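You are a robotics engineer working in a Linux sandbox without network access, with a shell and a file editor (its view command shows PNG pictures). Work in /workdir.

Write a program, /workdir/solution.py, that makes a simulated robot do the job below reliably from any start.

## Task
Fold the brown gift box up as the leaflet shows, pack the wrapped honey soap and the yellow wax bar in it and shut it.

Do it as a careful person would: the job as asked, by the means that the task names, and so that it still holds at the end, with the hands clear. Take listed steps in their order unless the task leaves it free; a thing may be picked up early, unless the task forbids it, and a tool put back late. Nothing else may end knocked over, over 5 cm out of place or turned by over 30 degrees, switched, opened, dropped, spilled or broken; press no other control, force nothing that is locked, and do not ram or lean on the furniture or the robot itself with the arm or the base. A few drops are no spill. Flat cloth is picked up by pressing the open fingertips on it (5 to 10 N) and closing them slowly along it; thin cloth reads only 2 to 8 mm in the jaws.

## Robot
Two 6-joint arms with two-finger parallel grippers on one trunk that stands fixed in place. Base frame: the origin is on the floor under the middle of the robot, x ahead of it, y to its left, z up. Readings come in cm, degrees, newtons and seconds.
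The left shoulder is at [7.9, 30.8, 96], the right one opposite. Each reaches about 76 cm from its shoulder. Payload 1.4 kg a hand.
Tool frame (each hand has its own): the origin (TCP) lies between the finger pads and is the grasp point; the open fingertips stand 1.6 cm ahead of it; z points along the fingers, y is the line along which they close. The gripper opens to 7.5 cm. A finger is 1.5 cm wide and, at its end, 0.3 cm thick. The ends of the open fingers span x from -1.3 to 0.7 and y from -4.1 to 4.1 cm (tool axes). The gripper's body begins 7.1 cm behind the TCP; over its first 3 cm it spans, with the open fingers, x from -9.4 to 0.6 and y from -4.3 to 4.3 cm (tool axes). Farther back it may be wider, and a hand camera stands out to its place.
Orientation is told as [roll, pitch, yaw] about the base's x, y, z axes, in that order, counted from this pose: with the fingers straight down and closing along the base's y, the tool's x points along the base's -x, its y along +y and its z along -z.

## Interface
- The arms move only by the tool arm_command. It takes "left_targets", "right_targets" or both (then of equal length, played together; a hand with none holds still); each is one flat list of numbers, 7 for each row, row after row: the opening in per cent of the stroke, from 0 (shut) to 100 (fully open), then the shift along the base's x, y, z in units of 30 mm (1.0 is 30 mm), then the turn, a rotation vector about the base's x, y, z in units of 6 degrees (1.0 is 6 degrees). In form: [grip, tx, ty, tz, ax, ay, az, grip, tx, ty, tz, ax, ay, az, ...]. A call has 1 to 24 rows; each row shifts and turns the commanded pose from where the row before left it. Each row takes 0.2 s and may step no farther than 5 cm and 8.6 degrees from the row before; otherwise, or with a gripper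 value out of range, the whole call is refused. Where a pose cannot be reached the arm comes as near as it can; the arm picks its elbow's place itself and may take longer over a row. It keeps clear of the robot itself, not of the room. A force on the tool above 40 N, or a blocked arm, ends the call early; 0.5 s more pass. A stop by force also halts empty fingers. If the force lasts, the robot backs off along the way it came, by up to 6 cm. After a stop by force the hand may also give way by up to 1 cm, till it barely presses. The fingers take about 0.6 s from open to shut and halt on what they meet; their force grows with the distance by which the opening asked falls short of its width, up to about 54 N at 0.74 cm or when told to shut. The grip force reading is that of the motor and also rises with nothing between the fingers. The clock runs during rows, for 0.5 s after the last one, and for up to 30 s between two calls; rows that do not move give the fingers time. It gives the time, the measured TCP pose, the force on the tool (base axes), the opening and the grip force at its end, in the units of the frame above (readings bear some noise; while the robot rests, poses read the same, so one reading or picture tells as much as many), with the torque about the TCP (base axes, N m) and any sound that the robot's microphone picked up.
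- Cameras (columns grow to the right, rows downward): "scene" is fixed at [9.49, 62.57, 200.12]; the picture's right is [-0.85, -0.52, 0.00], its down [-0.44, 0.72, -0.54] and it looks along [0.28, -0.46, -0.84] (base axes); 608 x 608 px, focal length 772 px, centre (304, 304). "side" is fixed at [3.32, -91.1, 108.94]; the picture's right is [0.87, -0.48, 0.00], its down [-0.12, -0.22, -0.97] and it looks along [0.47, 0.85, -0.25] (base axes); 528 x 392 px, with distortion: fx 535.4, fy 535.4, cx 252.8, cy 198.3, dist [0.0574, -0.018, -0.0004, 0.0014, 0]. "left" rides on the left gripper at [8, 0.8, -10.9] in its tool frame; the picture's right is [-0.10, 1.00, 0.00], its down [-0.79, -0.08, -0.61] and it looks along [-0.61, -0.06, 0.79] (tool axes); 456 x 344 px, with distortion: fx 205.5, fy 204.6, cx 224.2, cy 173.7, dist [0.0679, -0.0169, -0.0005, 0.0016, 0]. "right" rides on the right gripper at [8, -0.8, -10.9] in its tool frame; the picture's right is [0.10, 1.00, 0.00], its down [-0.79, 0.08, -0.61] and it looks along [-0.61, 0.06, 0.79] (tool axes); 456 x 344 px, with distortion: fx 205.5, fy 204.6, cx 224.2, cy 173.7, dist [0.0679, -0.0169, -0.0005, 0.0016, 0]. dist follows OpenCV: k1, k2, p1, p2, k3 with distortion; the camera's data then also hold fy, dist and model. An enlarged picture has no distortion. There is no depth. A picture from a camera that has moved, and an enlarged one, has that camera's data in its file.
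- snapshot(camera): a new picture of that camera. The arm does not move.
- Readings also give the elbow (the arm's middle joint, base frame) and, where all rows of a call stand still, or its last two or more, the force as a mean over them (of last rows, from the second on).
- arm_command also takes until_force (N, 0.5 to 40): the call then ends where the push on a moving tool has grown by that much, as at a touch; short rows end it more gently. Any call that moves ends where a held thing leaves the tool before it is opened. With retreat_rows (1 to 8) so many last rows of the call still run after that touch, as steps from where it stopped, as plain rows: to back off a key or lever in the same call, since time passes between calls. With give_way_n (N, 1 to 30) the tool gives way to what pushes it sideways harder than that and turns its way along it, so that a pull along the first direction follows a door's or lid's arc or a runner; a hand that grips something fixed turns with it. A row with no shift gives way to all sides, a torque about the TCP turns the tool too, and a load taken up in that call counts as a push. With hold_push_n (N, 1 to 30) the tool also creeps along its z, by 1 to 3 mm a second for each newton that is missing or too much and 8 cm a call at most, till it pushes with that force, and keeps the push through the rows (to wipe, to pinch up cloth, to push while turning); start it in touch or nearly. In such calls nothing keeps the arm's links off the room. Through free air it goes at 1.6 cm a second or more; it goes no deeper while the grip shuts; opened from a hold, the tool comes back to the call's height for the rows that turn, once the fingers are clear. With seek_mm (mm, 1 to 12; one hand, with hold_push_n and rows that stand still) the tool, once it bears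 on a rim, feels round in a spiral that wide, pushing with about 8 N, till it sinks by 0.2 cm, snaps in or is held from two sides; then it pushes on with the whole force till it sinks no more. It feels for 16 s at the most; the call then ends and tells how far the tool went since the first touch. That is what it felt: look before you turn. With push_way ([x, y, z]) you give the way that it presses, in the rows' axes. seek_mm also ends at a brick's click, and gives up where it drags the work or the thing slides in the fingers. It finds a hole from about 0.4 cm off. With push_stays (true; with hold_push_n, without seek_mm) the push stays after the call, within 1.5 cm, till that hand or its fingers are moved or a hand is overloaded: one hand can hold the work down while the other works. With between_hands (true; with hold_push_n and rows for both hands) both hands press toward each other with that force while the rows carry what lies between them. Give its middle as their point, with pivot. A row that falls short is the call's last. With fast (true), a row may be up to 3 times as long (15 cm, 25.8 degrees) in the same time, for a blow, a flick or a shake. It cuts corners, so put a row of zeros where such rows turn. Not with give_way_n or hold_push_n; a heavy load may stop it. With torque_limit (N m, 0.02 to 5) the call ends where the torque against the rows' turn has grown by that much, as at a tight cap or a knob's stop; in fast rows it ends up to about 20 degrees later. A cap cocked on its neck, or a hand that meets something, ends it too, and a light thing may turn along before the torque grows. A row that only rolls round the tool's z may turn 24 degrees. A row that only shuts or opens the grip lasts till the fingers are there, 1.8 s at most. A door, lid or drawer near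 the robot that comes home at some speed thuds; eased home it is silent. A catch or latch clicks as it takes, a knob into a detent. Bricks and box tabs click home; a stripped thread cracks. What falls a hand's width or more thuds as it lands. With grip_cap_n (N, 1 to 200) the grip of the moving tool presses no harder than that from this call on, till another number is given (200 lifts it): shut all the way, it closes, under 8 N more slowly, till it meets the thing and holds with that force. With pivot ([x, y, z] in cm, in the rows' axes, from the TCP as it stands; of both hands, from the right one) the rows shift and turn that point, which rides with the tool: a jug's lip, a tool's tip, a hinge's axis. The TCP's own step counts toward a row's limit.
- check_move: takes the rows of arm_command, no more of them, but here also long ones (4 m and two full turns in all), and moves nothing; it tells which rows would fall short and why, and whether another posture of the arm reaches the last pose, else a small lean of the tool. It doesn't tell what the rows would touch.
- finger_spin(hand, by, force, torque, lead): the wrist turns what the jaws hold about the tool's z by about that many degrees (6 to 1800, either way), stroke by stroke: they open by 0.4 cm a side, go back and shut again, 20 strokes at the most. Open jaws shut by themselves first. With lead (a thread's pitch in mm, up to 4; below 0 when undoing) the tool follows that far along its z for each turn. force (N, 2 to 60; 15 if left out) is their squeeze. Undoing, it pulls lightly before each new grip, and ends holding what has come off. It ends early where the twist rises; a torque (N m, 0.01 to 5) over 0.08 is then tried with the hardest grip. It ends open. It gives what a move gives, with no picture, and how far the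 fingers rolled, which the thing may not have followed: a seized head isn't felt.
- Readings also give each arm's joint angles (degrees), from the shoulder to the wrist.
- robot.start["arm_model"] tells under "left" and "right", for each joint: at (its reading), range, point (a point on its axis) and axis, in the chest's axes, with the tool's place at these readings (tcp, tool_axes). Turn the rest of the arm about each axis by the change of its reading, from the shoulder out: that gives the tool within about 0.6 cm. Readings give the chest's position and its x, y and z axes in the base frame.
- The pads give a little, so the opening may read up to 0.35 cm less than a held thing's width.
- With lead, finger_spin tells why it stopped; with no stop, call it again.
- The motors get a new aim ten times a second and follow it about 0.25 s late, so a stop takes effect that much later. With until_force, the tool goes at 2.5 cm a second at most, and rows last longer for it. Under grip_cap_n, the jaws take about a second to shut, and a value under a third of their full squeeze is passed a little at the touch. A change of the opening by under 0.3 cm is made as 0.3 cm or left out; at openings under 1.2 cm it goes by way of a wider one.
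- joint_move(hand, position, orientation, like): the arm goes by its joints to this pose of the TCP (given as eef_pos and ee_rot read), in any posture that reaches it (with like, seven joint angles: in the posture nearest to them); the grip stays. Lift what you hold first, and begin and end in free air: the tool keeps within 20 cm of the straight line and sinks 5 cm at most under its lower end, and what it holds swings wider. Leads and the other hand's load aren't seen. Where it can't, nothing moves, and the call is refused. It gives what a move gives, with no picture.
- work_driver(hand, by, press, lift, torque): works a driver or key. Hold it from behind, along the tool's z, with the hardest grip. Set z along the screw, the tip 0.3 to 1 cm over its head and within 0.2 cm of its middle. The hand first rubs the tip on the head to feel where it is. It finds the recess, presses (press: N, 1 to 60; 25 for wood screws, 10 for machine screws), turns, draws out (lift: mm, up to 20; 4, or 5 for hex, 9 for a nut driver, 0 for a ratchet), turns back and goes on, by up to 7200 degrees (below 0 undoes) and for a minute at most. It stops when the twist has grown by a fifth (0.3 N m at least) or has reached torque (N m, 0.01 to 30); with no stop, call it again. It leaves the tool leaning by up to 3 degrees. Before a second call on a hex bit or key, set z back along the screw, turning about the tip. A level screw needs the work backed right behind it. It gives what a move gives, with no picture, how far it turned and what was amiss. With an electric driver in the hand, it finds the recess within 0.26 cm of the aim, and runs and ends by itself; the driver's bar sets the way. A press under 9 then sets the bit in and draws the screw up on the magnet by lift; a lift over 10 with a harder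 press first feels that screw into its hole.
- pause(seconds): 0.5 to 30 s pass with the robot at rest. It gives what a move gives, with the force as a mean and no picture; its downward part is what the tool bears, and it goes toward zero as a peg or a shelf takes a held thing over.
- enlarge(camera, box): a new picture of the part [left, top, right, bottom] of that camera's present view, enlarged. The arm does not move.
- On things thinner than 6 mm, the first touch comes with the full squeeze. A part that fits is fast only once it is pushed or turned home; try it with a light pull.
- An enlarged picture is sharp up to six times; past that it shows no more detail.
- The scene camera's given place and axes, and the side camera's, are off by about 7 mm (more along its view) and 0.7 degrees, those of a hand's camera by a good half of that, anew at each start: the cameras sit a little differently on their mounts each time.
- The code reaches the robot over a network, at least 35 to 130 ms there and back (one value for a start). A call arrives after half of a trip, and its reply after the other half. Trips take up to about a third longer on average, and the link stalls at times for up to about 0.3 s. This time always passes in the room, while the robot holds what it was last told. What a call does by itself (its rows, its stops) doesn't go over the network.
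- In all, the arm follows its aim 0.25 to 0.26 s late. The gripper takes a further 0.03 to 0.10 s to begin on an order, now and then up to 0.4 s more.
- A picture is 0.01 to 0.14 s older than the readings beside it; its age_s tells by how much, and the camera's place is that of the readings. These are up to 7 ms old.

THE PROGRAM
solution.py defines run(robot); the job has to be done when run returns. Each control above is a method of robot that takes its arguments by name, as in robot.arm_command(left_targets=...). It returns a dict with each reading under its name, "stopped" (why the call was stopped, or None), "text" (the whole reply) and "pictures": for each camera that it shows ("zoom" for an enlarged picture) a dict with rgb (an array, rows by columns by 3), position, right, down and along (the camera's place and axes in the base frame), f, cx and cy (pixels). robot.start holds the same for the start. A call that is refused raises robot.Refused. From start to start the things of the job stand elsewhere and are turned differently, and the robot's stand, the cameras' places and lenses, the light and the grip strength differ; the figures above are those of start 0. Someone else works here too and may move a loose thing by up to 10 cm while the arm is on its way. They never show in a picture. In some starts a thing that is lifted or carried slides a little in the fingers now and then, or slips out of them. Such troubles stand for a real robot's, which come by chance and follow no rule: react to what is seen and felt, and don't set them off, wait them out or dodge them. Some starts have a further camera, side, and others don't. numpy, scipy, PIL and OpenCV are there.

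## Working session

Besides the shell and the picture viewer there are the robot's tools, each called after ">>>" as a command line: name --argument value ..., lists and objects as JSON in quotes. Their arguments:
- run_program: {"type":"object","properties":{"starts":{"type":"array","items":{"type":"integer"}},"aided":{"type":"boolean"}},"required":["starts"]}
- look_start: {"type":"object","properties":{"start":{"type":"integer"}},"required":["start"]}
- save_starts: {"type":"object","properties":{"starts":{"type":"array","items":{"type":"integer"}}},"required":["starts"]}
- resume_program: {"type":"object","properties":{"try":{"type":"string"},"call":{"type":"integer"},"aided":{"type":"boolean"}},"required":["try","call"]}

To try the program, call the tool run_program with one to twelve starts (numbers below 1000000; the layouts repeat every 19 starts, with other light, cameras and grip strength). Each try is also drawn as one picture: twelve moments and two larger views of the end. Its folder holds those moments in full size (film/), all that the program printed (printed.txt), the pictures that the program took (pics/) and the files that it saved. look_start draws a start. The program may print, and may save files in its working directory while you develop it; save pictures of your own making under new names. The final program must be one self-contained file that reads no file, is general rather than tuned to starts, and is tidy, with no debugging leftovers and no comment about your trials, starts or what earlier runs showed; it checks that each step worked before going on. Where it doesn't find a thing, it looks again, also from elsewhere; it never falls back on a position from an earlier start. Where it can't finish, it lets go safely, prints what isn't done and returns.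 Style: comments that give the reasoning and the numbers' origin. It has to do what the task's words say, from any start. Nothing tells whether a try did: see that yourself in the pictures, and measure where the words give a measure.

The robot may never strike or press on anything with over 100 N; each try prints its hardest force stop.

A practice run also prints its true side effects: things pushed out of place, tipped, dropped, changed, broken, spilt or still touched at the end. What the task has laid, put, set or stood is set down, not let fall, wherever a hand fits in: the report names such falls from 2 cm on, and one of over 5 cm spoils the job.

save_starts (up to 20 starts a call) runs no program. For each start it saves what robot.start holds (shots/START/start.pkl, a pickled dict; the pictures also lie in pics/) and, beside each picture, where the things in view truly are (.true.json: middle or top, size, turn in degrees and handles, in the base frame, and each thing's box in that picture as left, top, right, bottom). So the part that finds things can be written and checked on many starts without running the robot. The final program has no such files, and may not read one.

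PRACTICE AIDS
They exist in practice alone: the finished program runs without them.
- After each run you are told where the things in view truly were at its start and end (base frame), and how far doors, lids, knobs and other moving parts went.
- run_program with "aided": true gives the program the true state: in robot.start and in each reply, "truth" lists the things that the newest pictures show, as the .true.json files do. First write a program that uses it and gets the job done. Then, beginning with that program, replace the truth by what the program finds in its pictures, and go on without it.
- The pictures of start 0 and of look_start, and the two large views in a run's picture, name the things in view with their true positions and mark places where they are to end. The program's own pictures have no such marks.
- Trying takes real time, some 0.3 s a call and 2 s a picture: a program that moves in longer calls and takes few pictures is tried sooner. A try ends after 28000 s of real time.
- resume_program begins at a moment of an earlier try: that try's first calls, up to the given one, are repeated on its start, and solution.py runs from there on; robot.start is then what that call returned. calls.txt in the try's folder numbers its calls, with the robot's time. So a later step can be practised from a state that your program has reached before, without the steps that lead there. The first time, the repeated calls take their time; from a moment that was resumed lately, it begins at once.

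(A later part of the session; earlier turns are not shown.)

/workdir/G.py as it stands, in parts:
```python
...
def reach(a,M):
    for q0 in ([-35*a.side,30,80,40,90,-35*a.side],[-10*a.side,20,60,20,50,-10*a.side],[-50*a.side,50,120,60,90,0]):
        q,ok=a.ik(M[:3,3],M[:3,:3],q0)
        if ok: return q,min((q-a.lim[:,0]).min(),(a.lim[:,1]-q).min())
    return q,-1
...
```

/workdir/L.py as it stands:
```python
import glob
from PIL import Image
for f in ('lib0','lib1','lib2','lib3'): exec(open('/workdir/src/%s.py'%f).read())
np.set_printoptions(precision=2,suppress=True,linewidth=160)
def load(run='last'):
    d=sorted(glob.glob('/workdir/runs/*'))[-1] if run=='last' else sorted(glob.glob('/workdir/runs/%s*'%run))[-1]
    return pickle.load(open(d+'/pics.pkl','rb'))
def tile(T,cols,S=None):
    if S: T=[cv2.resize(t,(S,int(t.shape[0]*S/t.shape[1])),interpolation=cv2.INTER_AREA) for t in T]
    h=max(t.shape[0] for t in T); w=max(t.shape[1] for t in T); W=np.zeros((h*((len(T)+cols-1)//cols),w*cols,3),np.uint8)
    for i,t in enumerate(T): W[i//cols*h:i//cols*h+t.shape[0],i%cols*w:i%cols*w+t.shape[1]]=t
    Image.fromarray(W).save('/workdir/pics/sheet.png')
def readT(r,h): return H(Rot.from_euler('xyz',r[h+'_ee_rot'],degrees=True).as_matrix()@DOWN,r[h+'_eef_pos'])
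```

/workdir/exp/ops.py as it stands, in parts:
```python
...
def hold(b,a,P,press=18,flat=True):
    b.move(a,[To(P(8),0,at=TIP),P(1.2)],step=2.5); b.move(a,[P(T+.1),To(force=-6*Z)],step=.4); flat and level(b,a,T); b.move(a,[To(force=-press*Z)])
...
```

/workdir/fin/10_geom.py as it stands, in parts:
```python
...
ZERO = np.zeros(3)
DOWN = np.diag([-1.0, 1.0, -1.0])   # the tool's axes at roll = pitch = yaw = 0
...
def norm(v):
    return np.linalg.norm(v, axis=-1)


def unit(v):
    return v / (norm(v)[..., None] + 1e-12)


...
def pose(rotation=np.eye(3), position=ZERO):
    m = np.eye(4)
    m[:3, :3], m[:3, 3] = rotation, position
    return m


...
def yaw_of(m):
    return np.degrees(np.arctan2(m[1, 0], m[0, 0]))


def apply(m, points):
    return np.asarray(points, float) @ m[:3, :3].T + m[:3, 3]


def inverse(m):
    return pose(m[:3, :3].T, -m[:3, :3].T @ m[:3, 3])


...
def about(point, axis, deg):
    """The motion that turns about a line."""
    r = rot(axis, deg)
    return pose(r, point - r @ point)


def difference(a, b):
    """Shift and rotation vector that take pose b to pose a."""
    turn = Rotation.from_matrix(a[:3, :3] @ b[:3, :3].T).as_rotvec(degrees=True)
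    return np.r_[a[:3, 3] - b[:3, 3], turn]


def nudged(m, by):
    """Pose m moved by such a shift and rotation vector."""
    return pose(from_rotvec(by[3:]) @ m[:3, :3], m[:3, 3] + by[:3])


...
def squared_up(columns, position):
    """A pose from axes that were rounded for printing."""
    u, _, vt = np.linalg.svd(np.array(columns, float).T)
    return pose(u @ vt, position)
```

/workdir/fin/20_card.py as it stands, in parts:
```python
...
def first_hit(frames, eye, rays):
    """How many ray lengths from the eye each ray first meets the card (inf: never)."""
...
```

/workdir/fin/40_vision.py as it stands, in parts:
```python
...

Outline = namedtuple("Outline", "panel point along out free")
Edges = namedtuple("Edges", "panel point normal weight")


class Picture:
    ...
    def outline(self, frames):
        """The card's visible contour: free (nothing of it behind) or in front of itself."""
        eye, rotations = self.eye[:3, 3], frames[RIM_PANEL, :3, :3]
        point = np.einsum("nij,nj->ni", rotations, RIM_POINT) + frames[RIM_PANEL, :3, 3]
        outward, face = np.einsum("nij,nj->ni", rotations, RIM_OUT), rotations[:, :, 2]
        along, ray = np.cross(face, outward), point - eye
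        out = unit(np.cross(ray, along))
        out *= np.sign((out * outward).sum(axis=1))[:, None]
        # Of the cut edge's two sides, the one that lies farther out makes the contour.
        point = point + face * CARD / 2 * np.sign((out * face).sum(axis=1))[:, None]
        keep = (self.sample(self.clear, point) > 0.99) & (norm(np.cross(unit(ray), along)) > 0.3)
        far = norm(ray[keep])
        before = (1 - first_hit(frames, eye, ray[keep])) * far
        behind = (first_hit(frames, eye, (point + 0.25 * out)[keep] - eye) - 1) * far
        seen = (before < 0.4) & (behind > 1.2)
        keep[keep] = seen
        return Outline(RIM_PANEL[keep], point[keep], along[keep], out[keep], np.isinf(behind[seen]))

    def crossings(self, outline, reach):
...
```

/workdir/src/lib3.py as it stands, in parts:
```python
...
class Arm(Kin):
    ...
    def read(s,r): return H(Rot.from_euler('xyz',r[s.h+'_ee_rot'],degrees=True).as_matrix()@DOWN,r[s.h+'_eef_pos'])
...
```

View /workdir/pics/sheet.png

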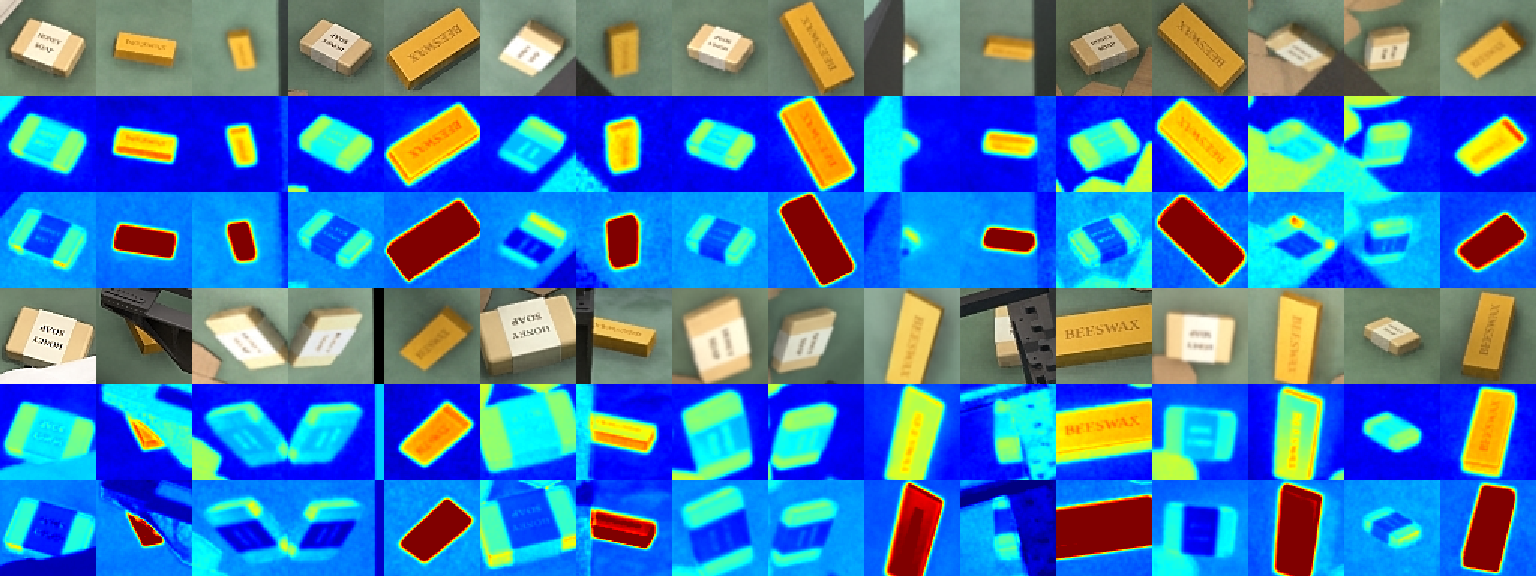

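```bash
cd /workdir && cat > fin/30_arm.py <<'E'
# ======================================================================================
# The arms. Their readings are off by up to 1.5 cm and 6 degrees and their joints are soft,
# so every move is planned in true poses and turned into commands through a model.
# ======================================================================================

TIP = np.array([0.05, 0, 1.6])      # the shut fingers' end, in the tool frame
OPEN = 7.5                          # the jaws' widest gap

# Degrees per N m: the give of the motors' position loops (80 and 10 N m/rad), which the
# readings show, and that of the gears behind them, which they don't.
MOTOR_GIVE = np.degrees(1 / np.array([80, 80, 80, 10, 10, 10]))
GEAR_GIVE = np.array([0.095, 0.095, 0.095, 0.33, 0.33, 0.33])
FRICTION_LAG = np.array([0.06, 0.25, 0.12, 0.12, 0.2, 0.08])     # degrees that a joint trails

# An arm's 22 unknown errors and their spread: the joints' zeros, the mount of the arm and
# that of its camera (a shift and a turn each), and the sag of joints 2 to 5 per N m of
# their load. PLAY is what is left over at each joint from one pose to the next.
ARM_ERRORS = np.r_[np.zeros(18), 0.03, 0.04, 0.3, 0.35]
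ARM_SPREAD = np.r_[1.5, 1.5, 1.5, 2, 2.5, 2.5, 0.6, 0.6, 0.6, 1.2, 1.2, 0.5,
                   0.6, 0.4, 0.4, 0.6, 0.6, 0.6, 0.05, 0.05, 0.1, 0.15]
PLAY = np.array([0.15, 0.12, 0.15, 0.25, 0.25, 0.25])

# One waypoint: the tool's true pose, the jaws' gap, the force to push with and the point of
# the tool that pushes. What is left out stays as it was.
To = namedtuple("To", "pose gap force point", defaults=(None,) * 4)
Aim = namedtuple("Aim", "pose gap force point joints way command")


class Trouble(Exception):
    """A step did not go as planned."""


def tool_at(place, rotation, point=TIP):
    """The pose that puts a point of the tool at a place."""
    return pose(rotation, place - rotation @ point)


def block(xs, ys, zs):
    return np.array([(x, y, z) for x in xs for y in ys for z in zs], float)


def hand_parts(gap):
    """The hand as convex parts, with a margin: two fins, the body, the camera's stick."""
    fins = [np.r_[block((-0.8, 1), (s * (gap / 2 - 0.25), s * (gap / 2 + 0.5)), (1.9,)),
                  block((-7.3, 1), (s * (gap / 2 - 0.25), s * (gap / 2 + 2.4)), (-5.4,))]
            for s in (-1, 1)]
    return fins + [block((-9.9, 1), (-4.8, 4.8), (-5.4, -11)),
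                   block((0, 10.5), (-2.5, 2.5), (-9.5, -14))]


class Arm:
    def __init__(self, start, name):
        self.name, self.side = name, 1 if name == "left" else -1
        model, chest = start["arm_model"][name], np.array(start["chest position"])
        self.used = [0, 1, 3, 4, 5, 6]      # the third of the seven readings is no joint
        self.zero, self.limits, points, directions = (
            np.array(model[key], float)[self.used] for key in ("at", "range", "point", "axis"))
        self.points, self.directions = points + chest, unit(directions)
        self.tool = squared_up(model["tool_axes"], np.array(model["tcp"]) + chest)
        self.camera = inverse(self.read_pose(start)) @ camera_pose(start["pictures"][name])
        self.errors = ARM_ERRORS.copy()
        self.aim = Aim(None, OPEN, ZERO, TIP, None, None, None)
        self.halt(start)

    def read_pose(self, reading):
        turn = Rotation.from_euler("xyz", reading[self.name + "_ee_rot"], degrees=True)
        return pose(turn.as_matrix() @ DOWN, reading[self.name + "_eef_pos"])

    def read_joints(self, reading):
        return np.array(reading[self.name + "_joint angles"])[self.used]

    def halt(self, reading):
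        """After a stop the robot counts on from where it stands."""
        self.aim = self.aim._replace(force=ZERO, point=TIP)
        self.aim = self.aim._replace(pose=self.true_pose(reading), joints=self.read_joints(reading),
                                     way=np.zeros(6), command=self.read_pose(reading))
        self.bias = np.zeros(6)

    def chain(self, joints):
        """The tool's pose as the robot reckons it, and each joint's place and axis."""
        m, points, directions = np.eye(4), [], []
        for point, direction, turn in zip(self.points, self.directions, joints - self.zero):
            points.append(apply(m, point))
            directions.append(m[:3, :3] @ direction)
            m = m @ about(point, direction, turn)
        return m @ self.tool, np.array(points), np.array(directions)

    def jacobian(self, joints, point=ZERO):
        tool, points, directions = self.chain(joints)
        return np.r_[np.radians(np.cross(directions, apply(tool, point) - points)).T, directions.T]

    def torques(self, joints, force, point):
        return np.degrees(force @ self.jacobian(joints, point)[:3]) / 100

    def model(self, joints, errors):
        """The tool's true pose at these joint readings, with nothing pushing on it."""
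        tool, points, directions = self.chain(joints)
        # Rough masses (kg) of the links; the fitted sag takes up their error.
        centres = np.r_[(points[1:3] + points[2:4]) / 2, points[4:], [apply(tool, (-4.4, 0, -9))]]
        masses = np.triu(np.ones((4, 5))) * (1.4, 1, 0.45, 0.4, 0.7)
        levers = masses @ centres - masses.sum(axis=1)[:, None] * points[1:5]
        load = 0.098 * (levers[:, 0] * directions[1:5, 1] - levers[:, 1] * directions[1:5, 0])
        tool = self.chain(joints + errors[:6] + np.r_[0, errors[18:] * load, 0])[0]
        middle = pose(position=(35, 0, 80))
        return nudged(middle, errors[6:12]) @ inverse(middle) @ tool

    def locator(self, reading):
        """The tool's true pose at this reading, as a function of the arm's errors."""
        joints = self.read_joints(reading)
        rounding = inverse(self.chain(joints)[0]) @ self.read_pose(reading)
        joints = joints - GEAR_GIVE * self.torques(joints, self.aim.force, self.aim.point)
        return lambda errors: self.model(joints, errors) @ rounding

    def true_pose(self, reading):
        return self.locator(reading)(self.errors)

    def solve(self, goal, joints, point=TIP):
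        """Joints that bring the tool to a true pose, and by how much they miss (cm, degrees).
        At a joint's limit the turn gives way, not the point."""
        low, high = self.limits[:, 0] + 2, self.limits[:, 1] - 2
        weight = np.array([1, 1, 1, 0.02, 0.02, 0.02])
        for _ in range(25):
            now = self.model(joints, self.errors)
            miss = np.r_[apply(goal, point) - apply(now, point), difference(goal, now)[3:]]
            if np.abs(miss).max() < 0.03:
                break
            slope = self.jacobian(joints, point) * weight[:, None]
            for _ in range(3):
                step = np.linalg.solve(slope.T @ slope + 1e-6 * np.eye(6), slope.T @ (miss * weight))
                blocked = ((joints <= low) & (step < 0)) | ((joints >= high) & (step > 0))
                if not blocked.any():
                    break
                slope[:, blocked] = 0
            if np.abs(step).max() < 0.01:
                break
            joints = np.clip(joints + step * min(1, 15 / np.abs(step).max()), low, high)
        return joints, norm(miss[:3]), norm(miss[3:])

    def reaches(self, poses):
        """The joints at each pose of a path, or None if one of them is out of reach."""
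        joints, path = np.array([-20 * self.side, 30, 80, 40, 80, -20 * self.side]), []
        for goal in poses:
            joints, miss, turn = self.solve(goal, joints)
            if miss > 0.1 or turn > 1:
                return None
            path.append(joints)
        return path

    def plan(self, waypoints, step, turn):
        """Rows through the waypoints. A force is made by aiming as far beyond the pose as
        the joints give under it."""
        rows, last = [], self.aim
        for to in waypoints:
            to = to if isinstance(to, To) else To(to)
            goal, gap, force, point = (old if new is None else new for new, old in zip(to, last))
            span = difference(goal, last.pose)
            count = int(max(norm(span[:3]) / step, norm(span[3:]) / turn,
                            norm(force - last.force) / 3) + 0.999) or 1
            first = last
            for share in np.arange(1, count + 1) / count:
                now, push = nudged(first.pose, share * span), first.force + share * (force - first.force)
                joints, miss, lean = self.solve(now, last.joints, point)
                if miss > 0.4 or lean > 40:
                    raise Trouble(f"the {self.name} hand cannot reach {np.round(now[:3, 3])}")
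                way = np.clip(last.way + (joints - last.joints) / 0.3, -1, 1)
                aimed = (joints + self.bias + way * FRICTION_LAG
                         + (MOTOR_GIVE + GEAR_GIVE) * self.torques(joints, push, point))
                last = Aim(self.model(joints, self.errors) if lean > 0.1 else now,
                           first.gap + share * (gap - first.gap), push, point, joints, way,
                           self.chain(np.clip(aimed, *self.limits.T))[0])
                rows.append(last)
        return rows


class Hands:
    """Moves both arms and keeps the newest readings."""

    def __init__(self, robot):
        self.robot, self.reading = robot, robot.start
        self.left, self.right = self.arms = Arm(robot.start, "left"), Arm(robot.start, "right")

    def other(self, arm):
        return self.right if arm is self.left else self.left

    def call(self, control, **arguments):
        reply = getattr(self.robot, control)(**arguments)
        dev_call(self, control, reply)  #DEV
        if "left_eef_pos" in reply:
            self.reading = reply
        return reply

    def where(self, arm):
        return arm.true_pose(self.reading)

    def gap(self, arm):
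        return self.reading[arm.name + "_gripper_width"]

    def wait(self, seconds):
        self.call("pause", seconds=seconds)

    @staticmethod
    def row(gap, change):
        return [float(np.clip(100 * gap / OPEN, 0, 100)), *map(float, change / (3, 3, 3, 6, 6, 6))]

    def move(self, arm, *waypoints, beside=(), step=3.0, turn=7.5, **options):
        """Move an arm through waypoints, at most step cm and turn degrees a row; the other
        arm goes through the waypoints beside at the same time."""
        plans = {arm: arm.plan(waypoints, step, turn)}
        if beside:
            plans[self.other(arm)] = self.other(arm).plan(beside, step, turn)
        count = max(map(len, plans.values()))
        plans = {a: rows + rows[-1:] * (count - len(rows)) for a, rows in plans.items()}
        at, resumed = 0, 0
        while at < count:
            targets, sent = {a.name + "_targets": [] for a in plans}, []
            while at < count and len(sent) < 24:
                changes = {a: difference(rows[at].command, a.aim.command) for a, rows in plans.items()}
                parts = 1 + int(max(max(norm(c[:3]) / 4.8, norm(c[3:]) / 8.4) for c in changes.values()))
                for a, change in changes.items():
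                    a.aim = plans[a][at]._replace(command=nudged(a.aim.command, change / parts))
                    targets[a.name + "_targets"] += self.row(a.aim.gap, change / parts)
                sent.append(at)
                at += parts == 1
            reply = self.call("arm_command", **targets, **options)
            if not reply["stopped"]:
                continue
            # Card that touches both fingers counts as held, and ends the call when it slides
            # off them. That is no trouble here: go on from that row.
            stopped_in = re.search(r"in row (\d+)", reply["text"])
            if "left the tool" not in reply["text"] or not stopped_in or resumed > 4:
                for a in self.arms:
                    a.halt(reply)
                raise Trouble(f"the move was stopped: {reply['stopped']}")
            resumed += 1
            at = sent[min(int(stopped_in.group(1)), len(sent)) - 1]
            for a in self.arms:
                plans.setdefault(a, [a.aim] * count)
                a.aim = a.aim._replace(command=a.read_pose(reply))

    def grip(self, arm, gap, force=200):
        """Open or shut the jaws, wait till they rest, and tell their gap."""
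        for _ in range(3):
            before = self.gap(arm)
            self.move(arm, To(gap=gap), grip_cap_n=force)
            if abs(self.gap(arm) - before) < 0.1 or abs(self.gap(arm) - gap) < 0.15:
                break
        return self.gap(arm)

    def lag(self, arm):
        """From where the pushing point is to where it should be."""
        return apply(arm.aim.pose, arm.aim.point) - apply(self.where(arm), arm.aim.point)

    def steer(self, arm, gain):
        """Make the next rows allow for a share of what the arm now lags behind."""
        miss = difference(arm.aim.pose, self.where(arm))
        arm.bias = arm.bias + gain * np.linalg.solve(arm.jacobian(arm.aim.joints), miss)

    def settle(self, arm, rounds=1):
        """In free air, take out the few millimetres by which friction stops the arm short."""
        for _ in range(rounds):
            if norm(self.lag(arm)) > 0.08:
                self.steer(arm, 1)
                self.move(arm, To())

    def push_along(self, arm, waypoints, each=2, step=0.6, gain=0.7):
        """Move against the card's resistance, correcting the lag on the way."""
        for i in range(0, len(waypoints), each):
            self.move(arm, *waypoints[i:i + each], step=step)
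            dev_lag(self, arm)  #DEV
            self.steer(arm, gain)

    def travel(self, arm, *waypoints, step=3.0):
        """Move through free air: corrections that were made elsewhere no longer hold."""
        arm.bias = np.zeros(6)
        self.move(arm, *waypoints, step=step)

    def can_follow(self, arm, poses):
        """Are these poses in reach one after the other, and clear of the robot itself?"""
        path = arm.reaches(poses)
        if path is None:
            return False
        rows, last = [], arm.aim.command
        for joints in path:
            command = arm.chain(joints)[0]
            rows += self.row(arm.aim.gap, difference(command, last))
            last = command
        return "short" not in self.call("check_move", **{arm.name + "_targets": rows})["text"]


E
python3 - <<'E'
import re
p='/workdir/fin/10_geom.py'; s=open(p).read()
s=s.replace('''    return pose(u @ vt, position)

''','''    return pose(u @ vt, position)


def camera_pose(data):
    return squared_up([data["right"], data["down"], data["along"]], data["position"])

''')
open(p,'w').write(s)
p='/workdir/fin/40_vision.py'; s=open(p).read()
s=s.replace('''        far = norm(ray[keep])
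        before = (1 - first_hit(frames, eye, ray[keep])) * far
        behind = (first_hit(frames, eye, (point + 0.25 * out)[keep] - eye) - 1) * far
        seen = (before < 0.4) & (behind > 1.2)
        keep[keep] = seen
        return Outline(RIM_PANEL[keep], point[keep], along[keep], out[keep], np.isinf(behind[seen]))
''','''        ray, past = ray[keep], (point + 0.25 * out)[keep] - eye
        hidden_by = (1 - first_hit(frames, eye, ray)) * norm(ray)
        behind = first_hit(frames, eye, past)
        # Card beyond a crease lies in much the same plane; that makes no contour.
        drop = ((np.minimum(behind, 9)[:, None] * past - ray) * face[keep]).sum(axis=1)
        free = np.isinf(behind)
        seen = (hidden_by < 0.4) & (free | (((behind - 1) * norm(ray) > 1.2) & (np.abs(drop) > 0.5)))
        keep[keep] = seen
        return Outline(RIM_PANEL[keep], point[keep], out[keep], free[seen])
''').replace('"panel point along out free"','"panel point out free"').replace('Edges = namedtuple("Edges", "panel point normal weight")\n','')
open(p,'w').write(s)
E
python3 -c "
import pickle,numpy as np
from V import *
import L
for f in ('034_start15/state_A','047_start15/state_B','057_start15/state_tray'):
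    d=pickle.load(open('runs/'+f+'.pkl','rb')); print(d['B'][:3,3],yaw_of(d['B']))
"; cat exp/e2[0-9].py | grep -n 'swing_box\|hold_floor\|right_back' | cut -c1-260; grep -v '^cal\|^view\|^eye\|>>' runs/047_start15/log.txt | cut -c1-130 | head -50
```

```text
[33.3 -0.2 74. ] 5.0
[37.6  0.3 74. ] -90.0
[37.6  1.8 74. ] -89.0
113:        swing_box(b,K,box_frame(38,0,-90)); park(b,K); sense(b); b.peek('B'); b.mark('B')
115:            hold_floor(b,o); ear(b,a,-1,b.ang['front']); ear(b,a,1,b.ang['back']); leave_floor(b,o); sense(b); b.peek('ears'+a.h)
121:        raise_side(b,b.R,b.L); right_back(b,b.R); sense(b); b.mark('raised'); roll_side(b,b.R,b.L); unpinch(b,b.L); park(b,b.L); park(b,b.R); sense(b); b.peek('end'); b.mark('side1')
PEEK tipped 116 back=69 tuck=17 | box 0.0 0.2 0.0 tilt 11
under r119 tip -2.1 -10.4 0.8 lag 0.3 -0.0 0.1 (1) F 1 -0 -1 w 0.00 |  | box 0.0 0.2 0.0 tilt 11
held l125 tip 2.0 1.3 0.1 lag 0.2 -0.6 0.3 (2) F -1 1 24 w 0.00 | back=68 front=12 | box 0.1 0.1 -1.0
f0 r127 tip -2.0 -9.8 2.4 lag 0.2 0.1 0.3 (1) F 1 -4 -4 w 0.00 | front=30 | box 0.1 0.1 -1.0 | other lag 0.2 -0.6 0.3
f2 r129 tip -1.9 -7.8 4.5 lag 0.1 0.1 0.0 (1) F 5 -6 -6 w 0.00 | front=58 | box 0.1 0.1 -1.0 | other lag 0.2 -0.6 0.3
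f4 r131 tip -1.9 -5.1 5.1 lag 0.1 -0.0 0.0 (1) F -1 -4 -0 w 0.00 | front=90 | box 0.1 0.1 -1.0 | other lag 0.2 -0.6 0.3
f6 r133 tip -1.8 -2.6 4.1 lag 0.0 0.0 0.2 (1) F -1 -4 3 w 0.00 | front=123 | box 0.1 0.1 -1.0 | other lag 0.2 -0.6 0.3
f8 r135 tip -1.8 -1.9 3.6 lag 0.0 0.0 0.1 (1) F -3 -4 5 w 0.00 | front=135 | box 0.1 0.1 -1.0 | other lag 0.2 -0.6 0.3
f10 r137 tip -1.8 -1.7 3.4 lag 0.0 0.2 -0.1 (2) F -2 -5 8 w 0.00 | fearL=-4 fearR=-4 front=137 | box 0.1 0.1 -1.0 | other lag 0.2 
PEEK f140 139  | box 0.1 0.1 -1.0
front r143 tip -0.5 -12.3 7.9 lag 0.5 -0.1 0.1 (1) F 0 0 -2 w 0.00 | fearL=-1 fearR=-1 front=82 | box 0.1 0.1 -1.0
sense  | box 0.1 0.1 -1.0
MARK front call 147
pinch l149 tip 3.0 -5.5 3.0 lag -0.0 -0.4 0.5 (1) F -1 1 0 w 0.23
swung l153 tip -1.5 -2.6 3.7 lag 0.0 -0.2 0.1 (0) F 0 0 -0 w 0.23
sense  | box 4.2 0.1 -94.0
PEEK B 159  | box 0.0 0.0 0.0
MARK B call 159
level left -0.07 [0.0, 0.0, 0.04]
earR-1_0 r165 tip 12.2 -3.7 1.7 lag 0.1 -0.4 0.2 (1) F 1 1 -1 w 0.00 | back=70 fearR=42 front=88 | box 0.0 0.0 0.0
earR-1_2 r167 tip 9.2 -2.7 2.1 lag 0.1 0.3 -0.2 (1) F 2 1 0 w 0.00 | fearR=87 front=82 | box 0.0 0.0 0.0
earR-1_4 r169 tip 6.0 -2.9 2.1 lag 0.0 0.4 -0.2 (1) F 1 0 1 w 0.00 | fearR=140 front=77 | box 0.0 0.0 0.0
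setR-1 r172 tip 17.3 -3.0 3.8 lag -0.0 0.3 0.2 (1) F -1 -1 -3 w 0.00 | fearR=84 | box 0.0 -0.1 0.0
earR+1_0 r175 tip 12.1 3.6 1.7 lag 0.2 0.5 0.2 (1) F 1 2 -2 w 0.00 | back=78 bearR=40 | box 0.0 -0.1 0.0
earR+1_2 r177 tip 9.0 2.2 2.1 lag 0.4 0.3 -0.2 (2) F 2 1 1 w 0.00 | bearR=96 | box 0.0 -0.1 0.0
earR+1_4 r179 tip 6.0 2.7 2.0 lag 0.0 -0.2 -0.1 (1) F 1 -0 3 w 0.00 | back=73 bearR=142 | box 0.0 -0.1 0.0
setR+1 r182 tip 17.4 2.6 4.0 lag -0.1 0.1 0.0 (1) F -1 -0 -0 w 0.00 | bearR=85 | box 0.0 0.0 0.0
sense  | box 0.0 0.0 0.0
PEEK earsright 187  | box 0.0 0.0 0.0
level right -0.08 [0.0, 0.0, 0.31]
earL-1_0 l193 tip -12.4 -3.8 1.7 lag 0.1 -0.3 0.2 (1) F -0 -2 2 w 0.00 | fearL=39 front=86 | box 0.0 0.0 0.0
earL-1_2 l195 tip -9.2 -2.7 1.8 lag -0.1 0.2 0.1 (1) F -3 1 4 w 0.00 | fearL=89 front=82 | box 0.0 0.0 0.0
earL-1_4 l197 tip -6.6 -1.9 1.9 lag 0.6 -0.6 -0.0 (1) F -5 -2 2 w 0.00 | back=71 bearL=-3 fearL=126 front=77 | box 0.0 0.0 0.0
setL-1 l200 tip -17.4 -2.6 3.7 lag 0.1 -0.1 0.3 (1) F 0 0 -1 w 0.00 | bearL=-1 fearL=75 | box 0.0 0.0 0.0
earL+1_0 l203 tip -12.1 3.7 1.5 lag -0.2 0.3 0.4 (1) F -1 2 -1 w 0.00 | back=79 bearL=41 | box 0.0 0.0 0.0
earL+1_2 l205 tip -9.1 2.3 1.9 lag -0.2 0.1 -0.0 (2) F -1 0 1 w 0.00 | bearL=93 | box 0.0 0.0 0.0
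earL+1_4 l207 tip -6.0 2.7 2.1 lag -0.0 -0.2 -0.2 (2) F -1 -1 -1 w 0.00 | back=74 bearL=138 | box 0.0 0.0 0.0
setL+1 l210 tip -17.3 2.6 3.6 lag -0.1 0.1 0.4 (0) F 1 -1 -0 w 0.00 | bearL=83 | box 0.0 0.0 0.0
sense  | box 0.0 0.0 0.0
PEEK earsleft 215  | box 0.0 0.0 0.0
MARK ears call 215
```

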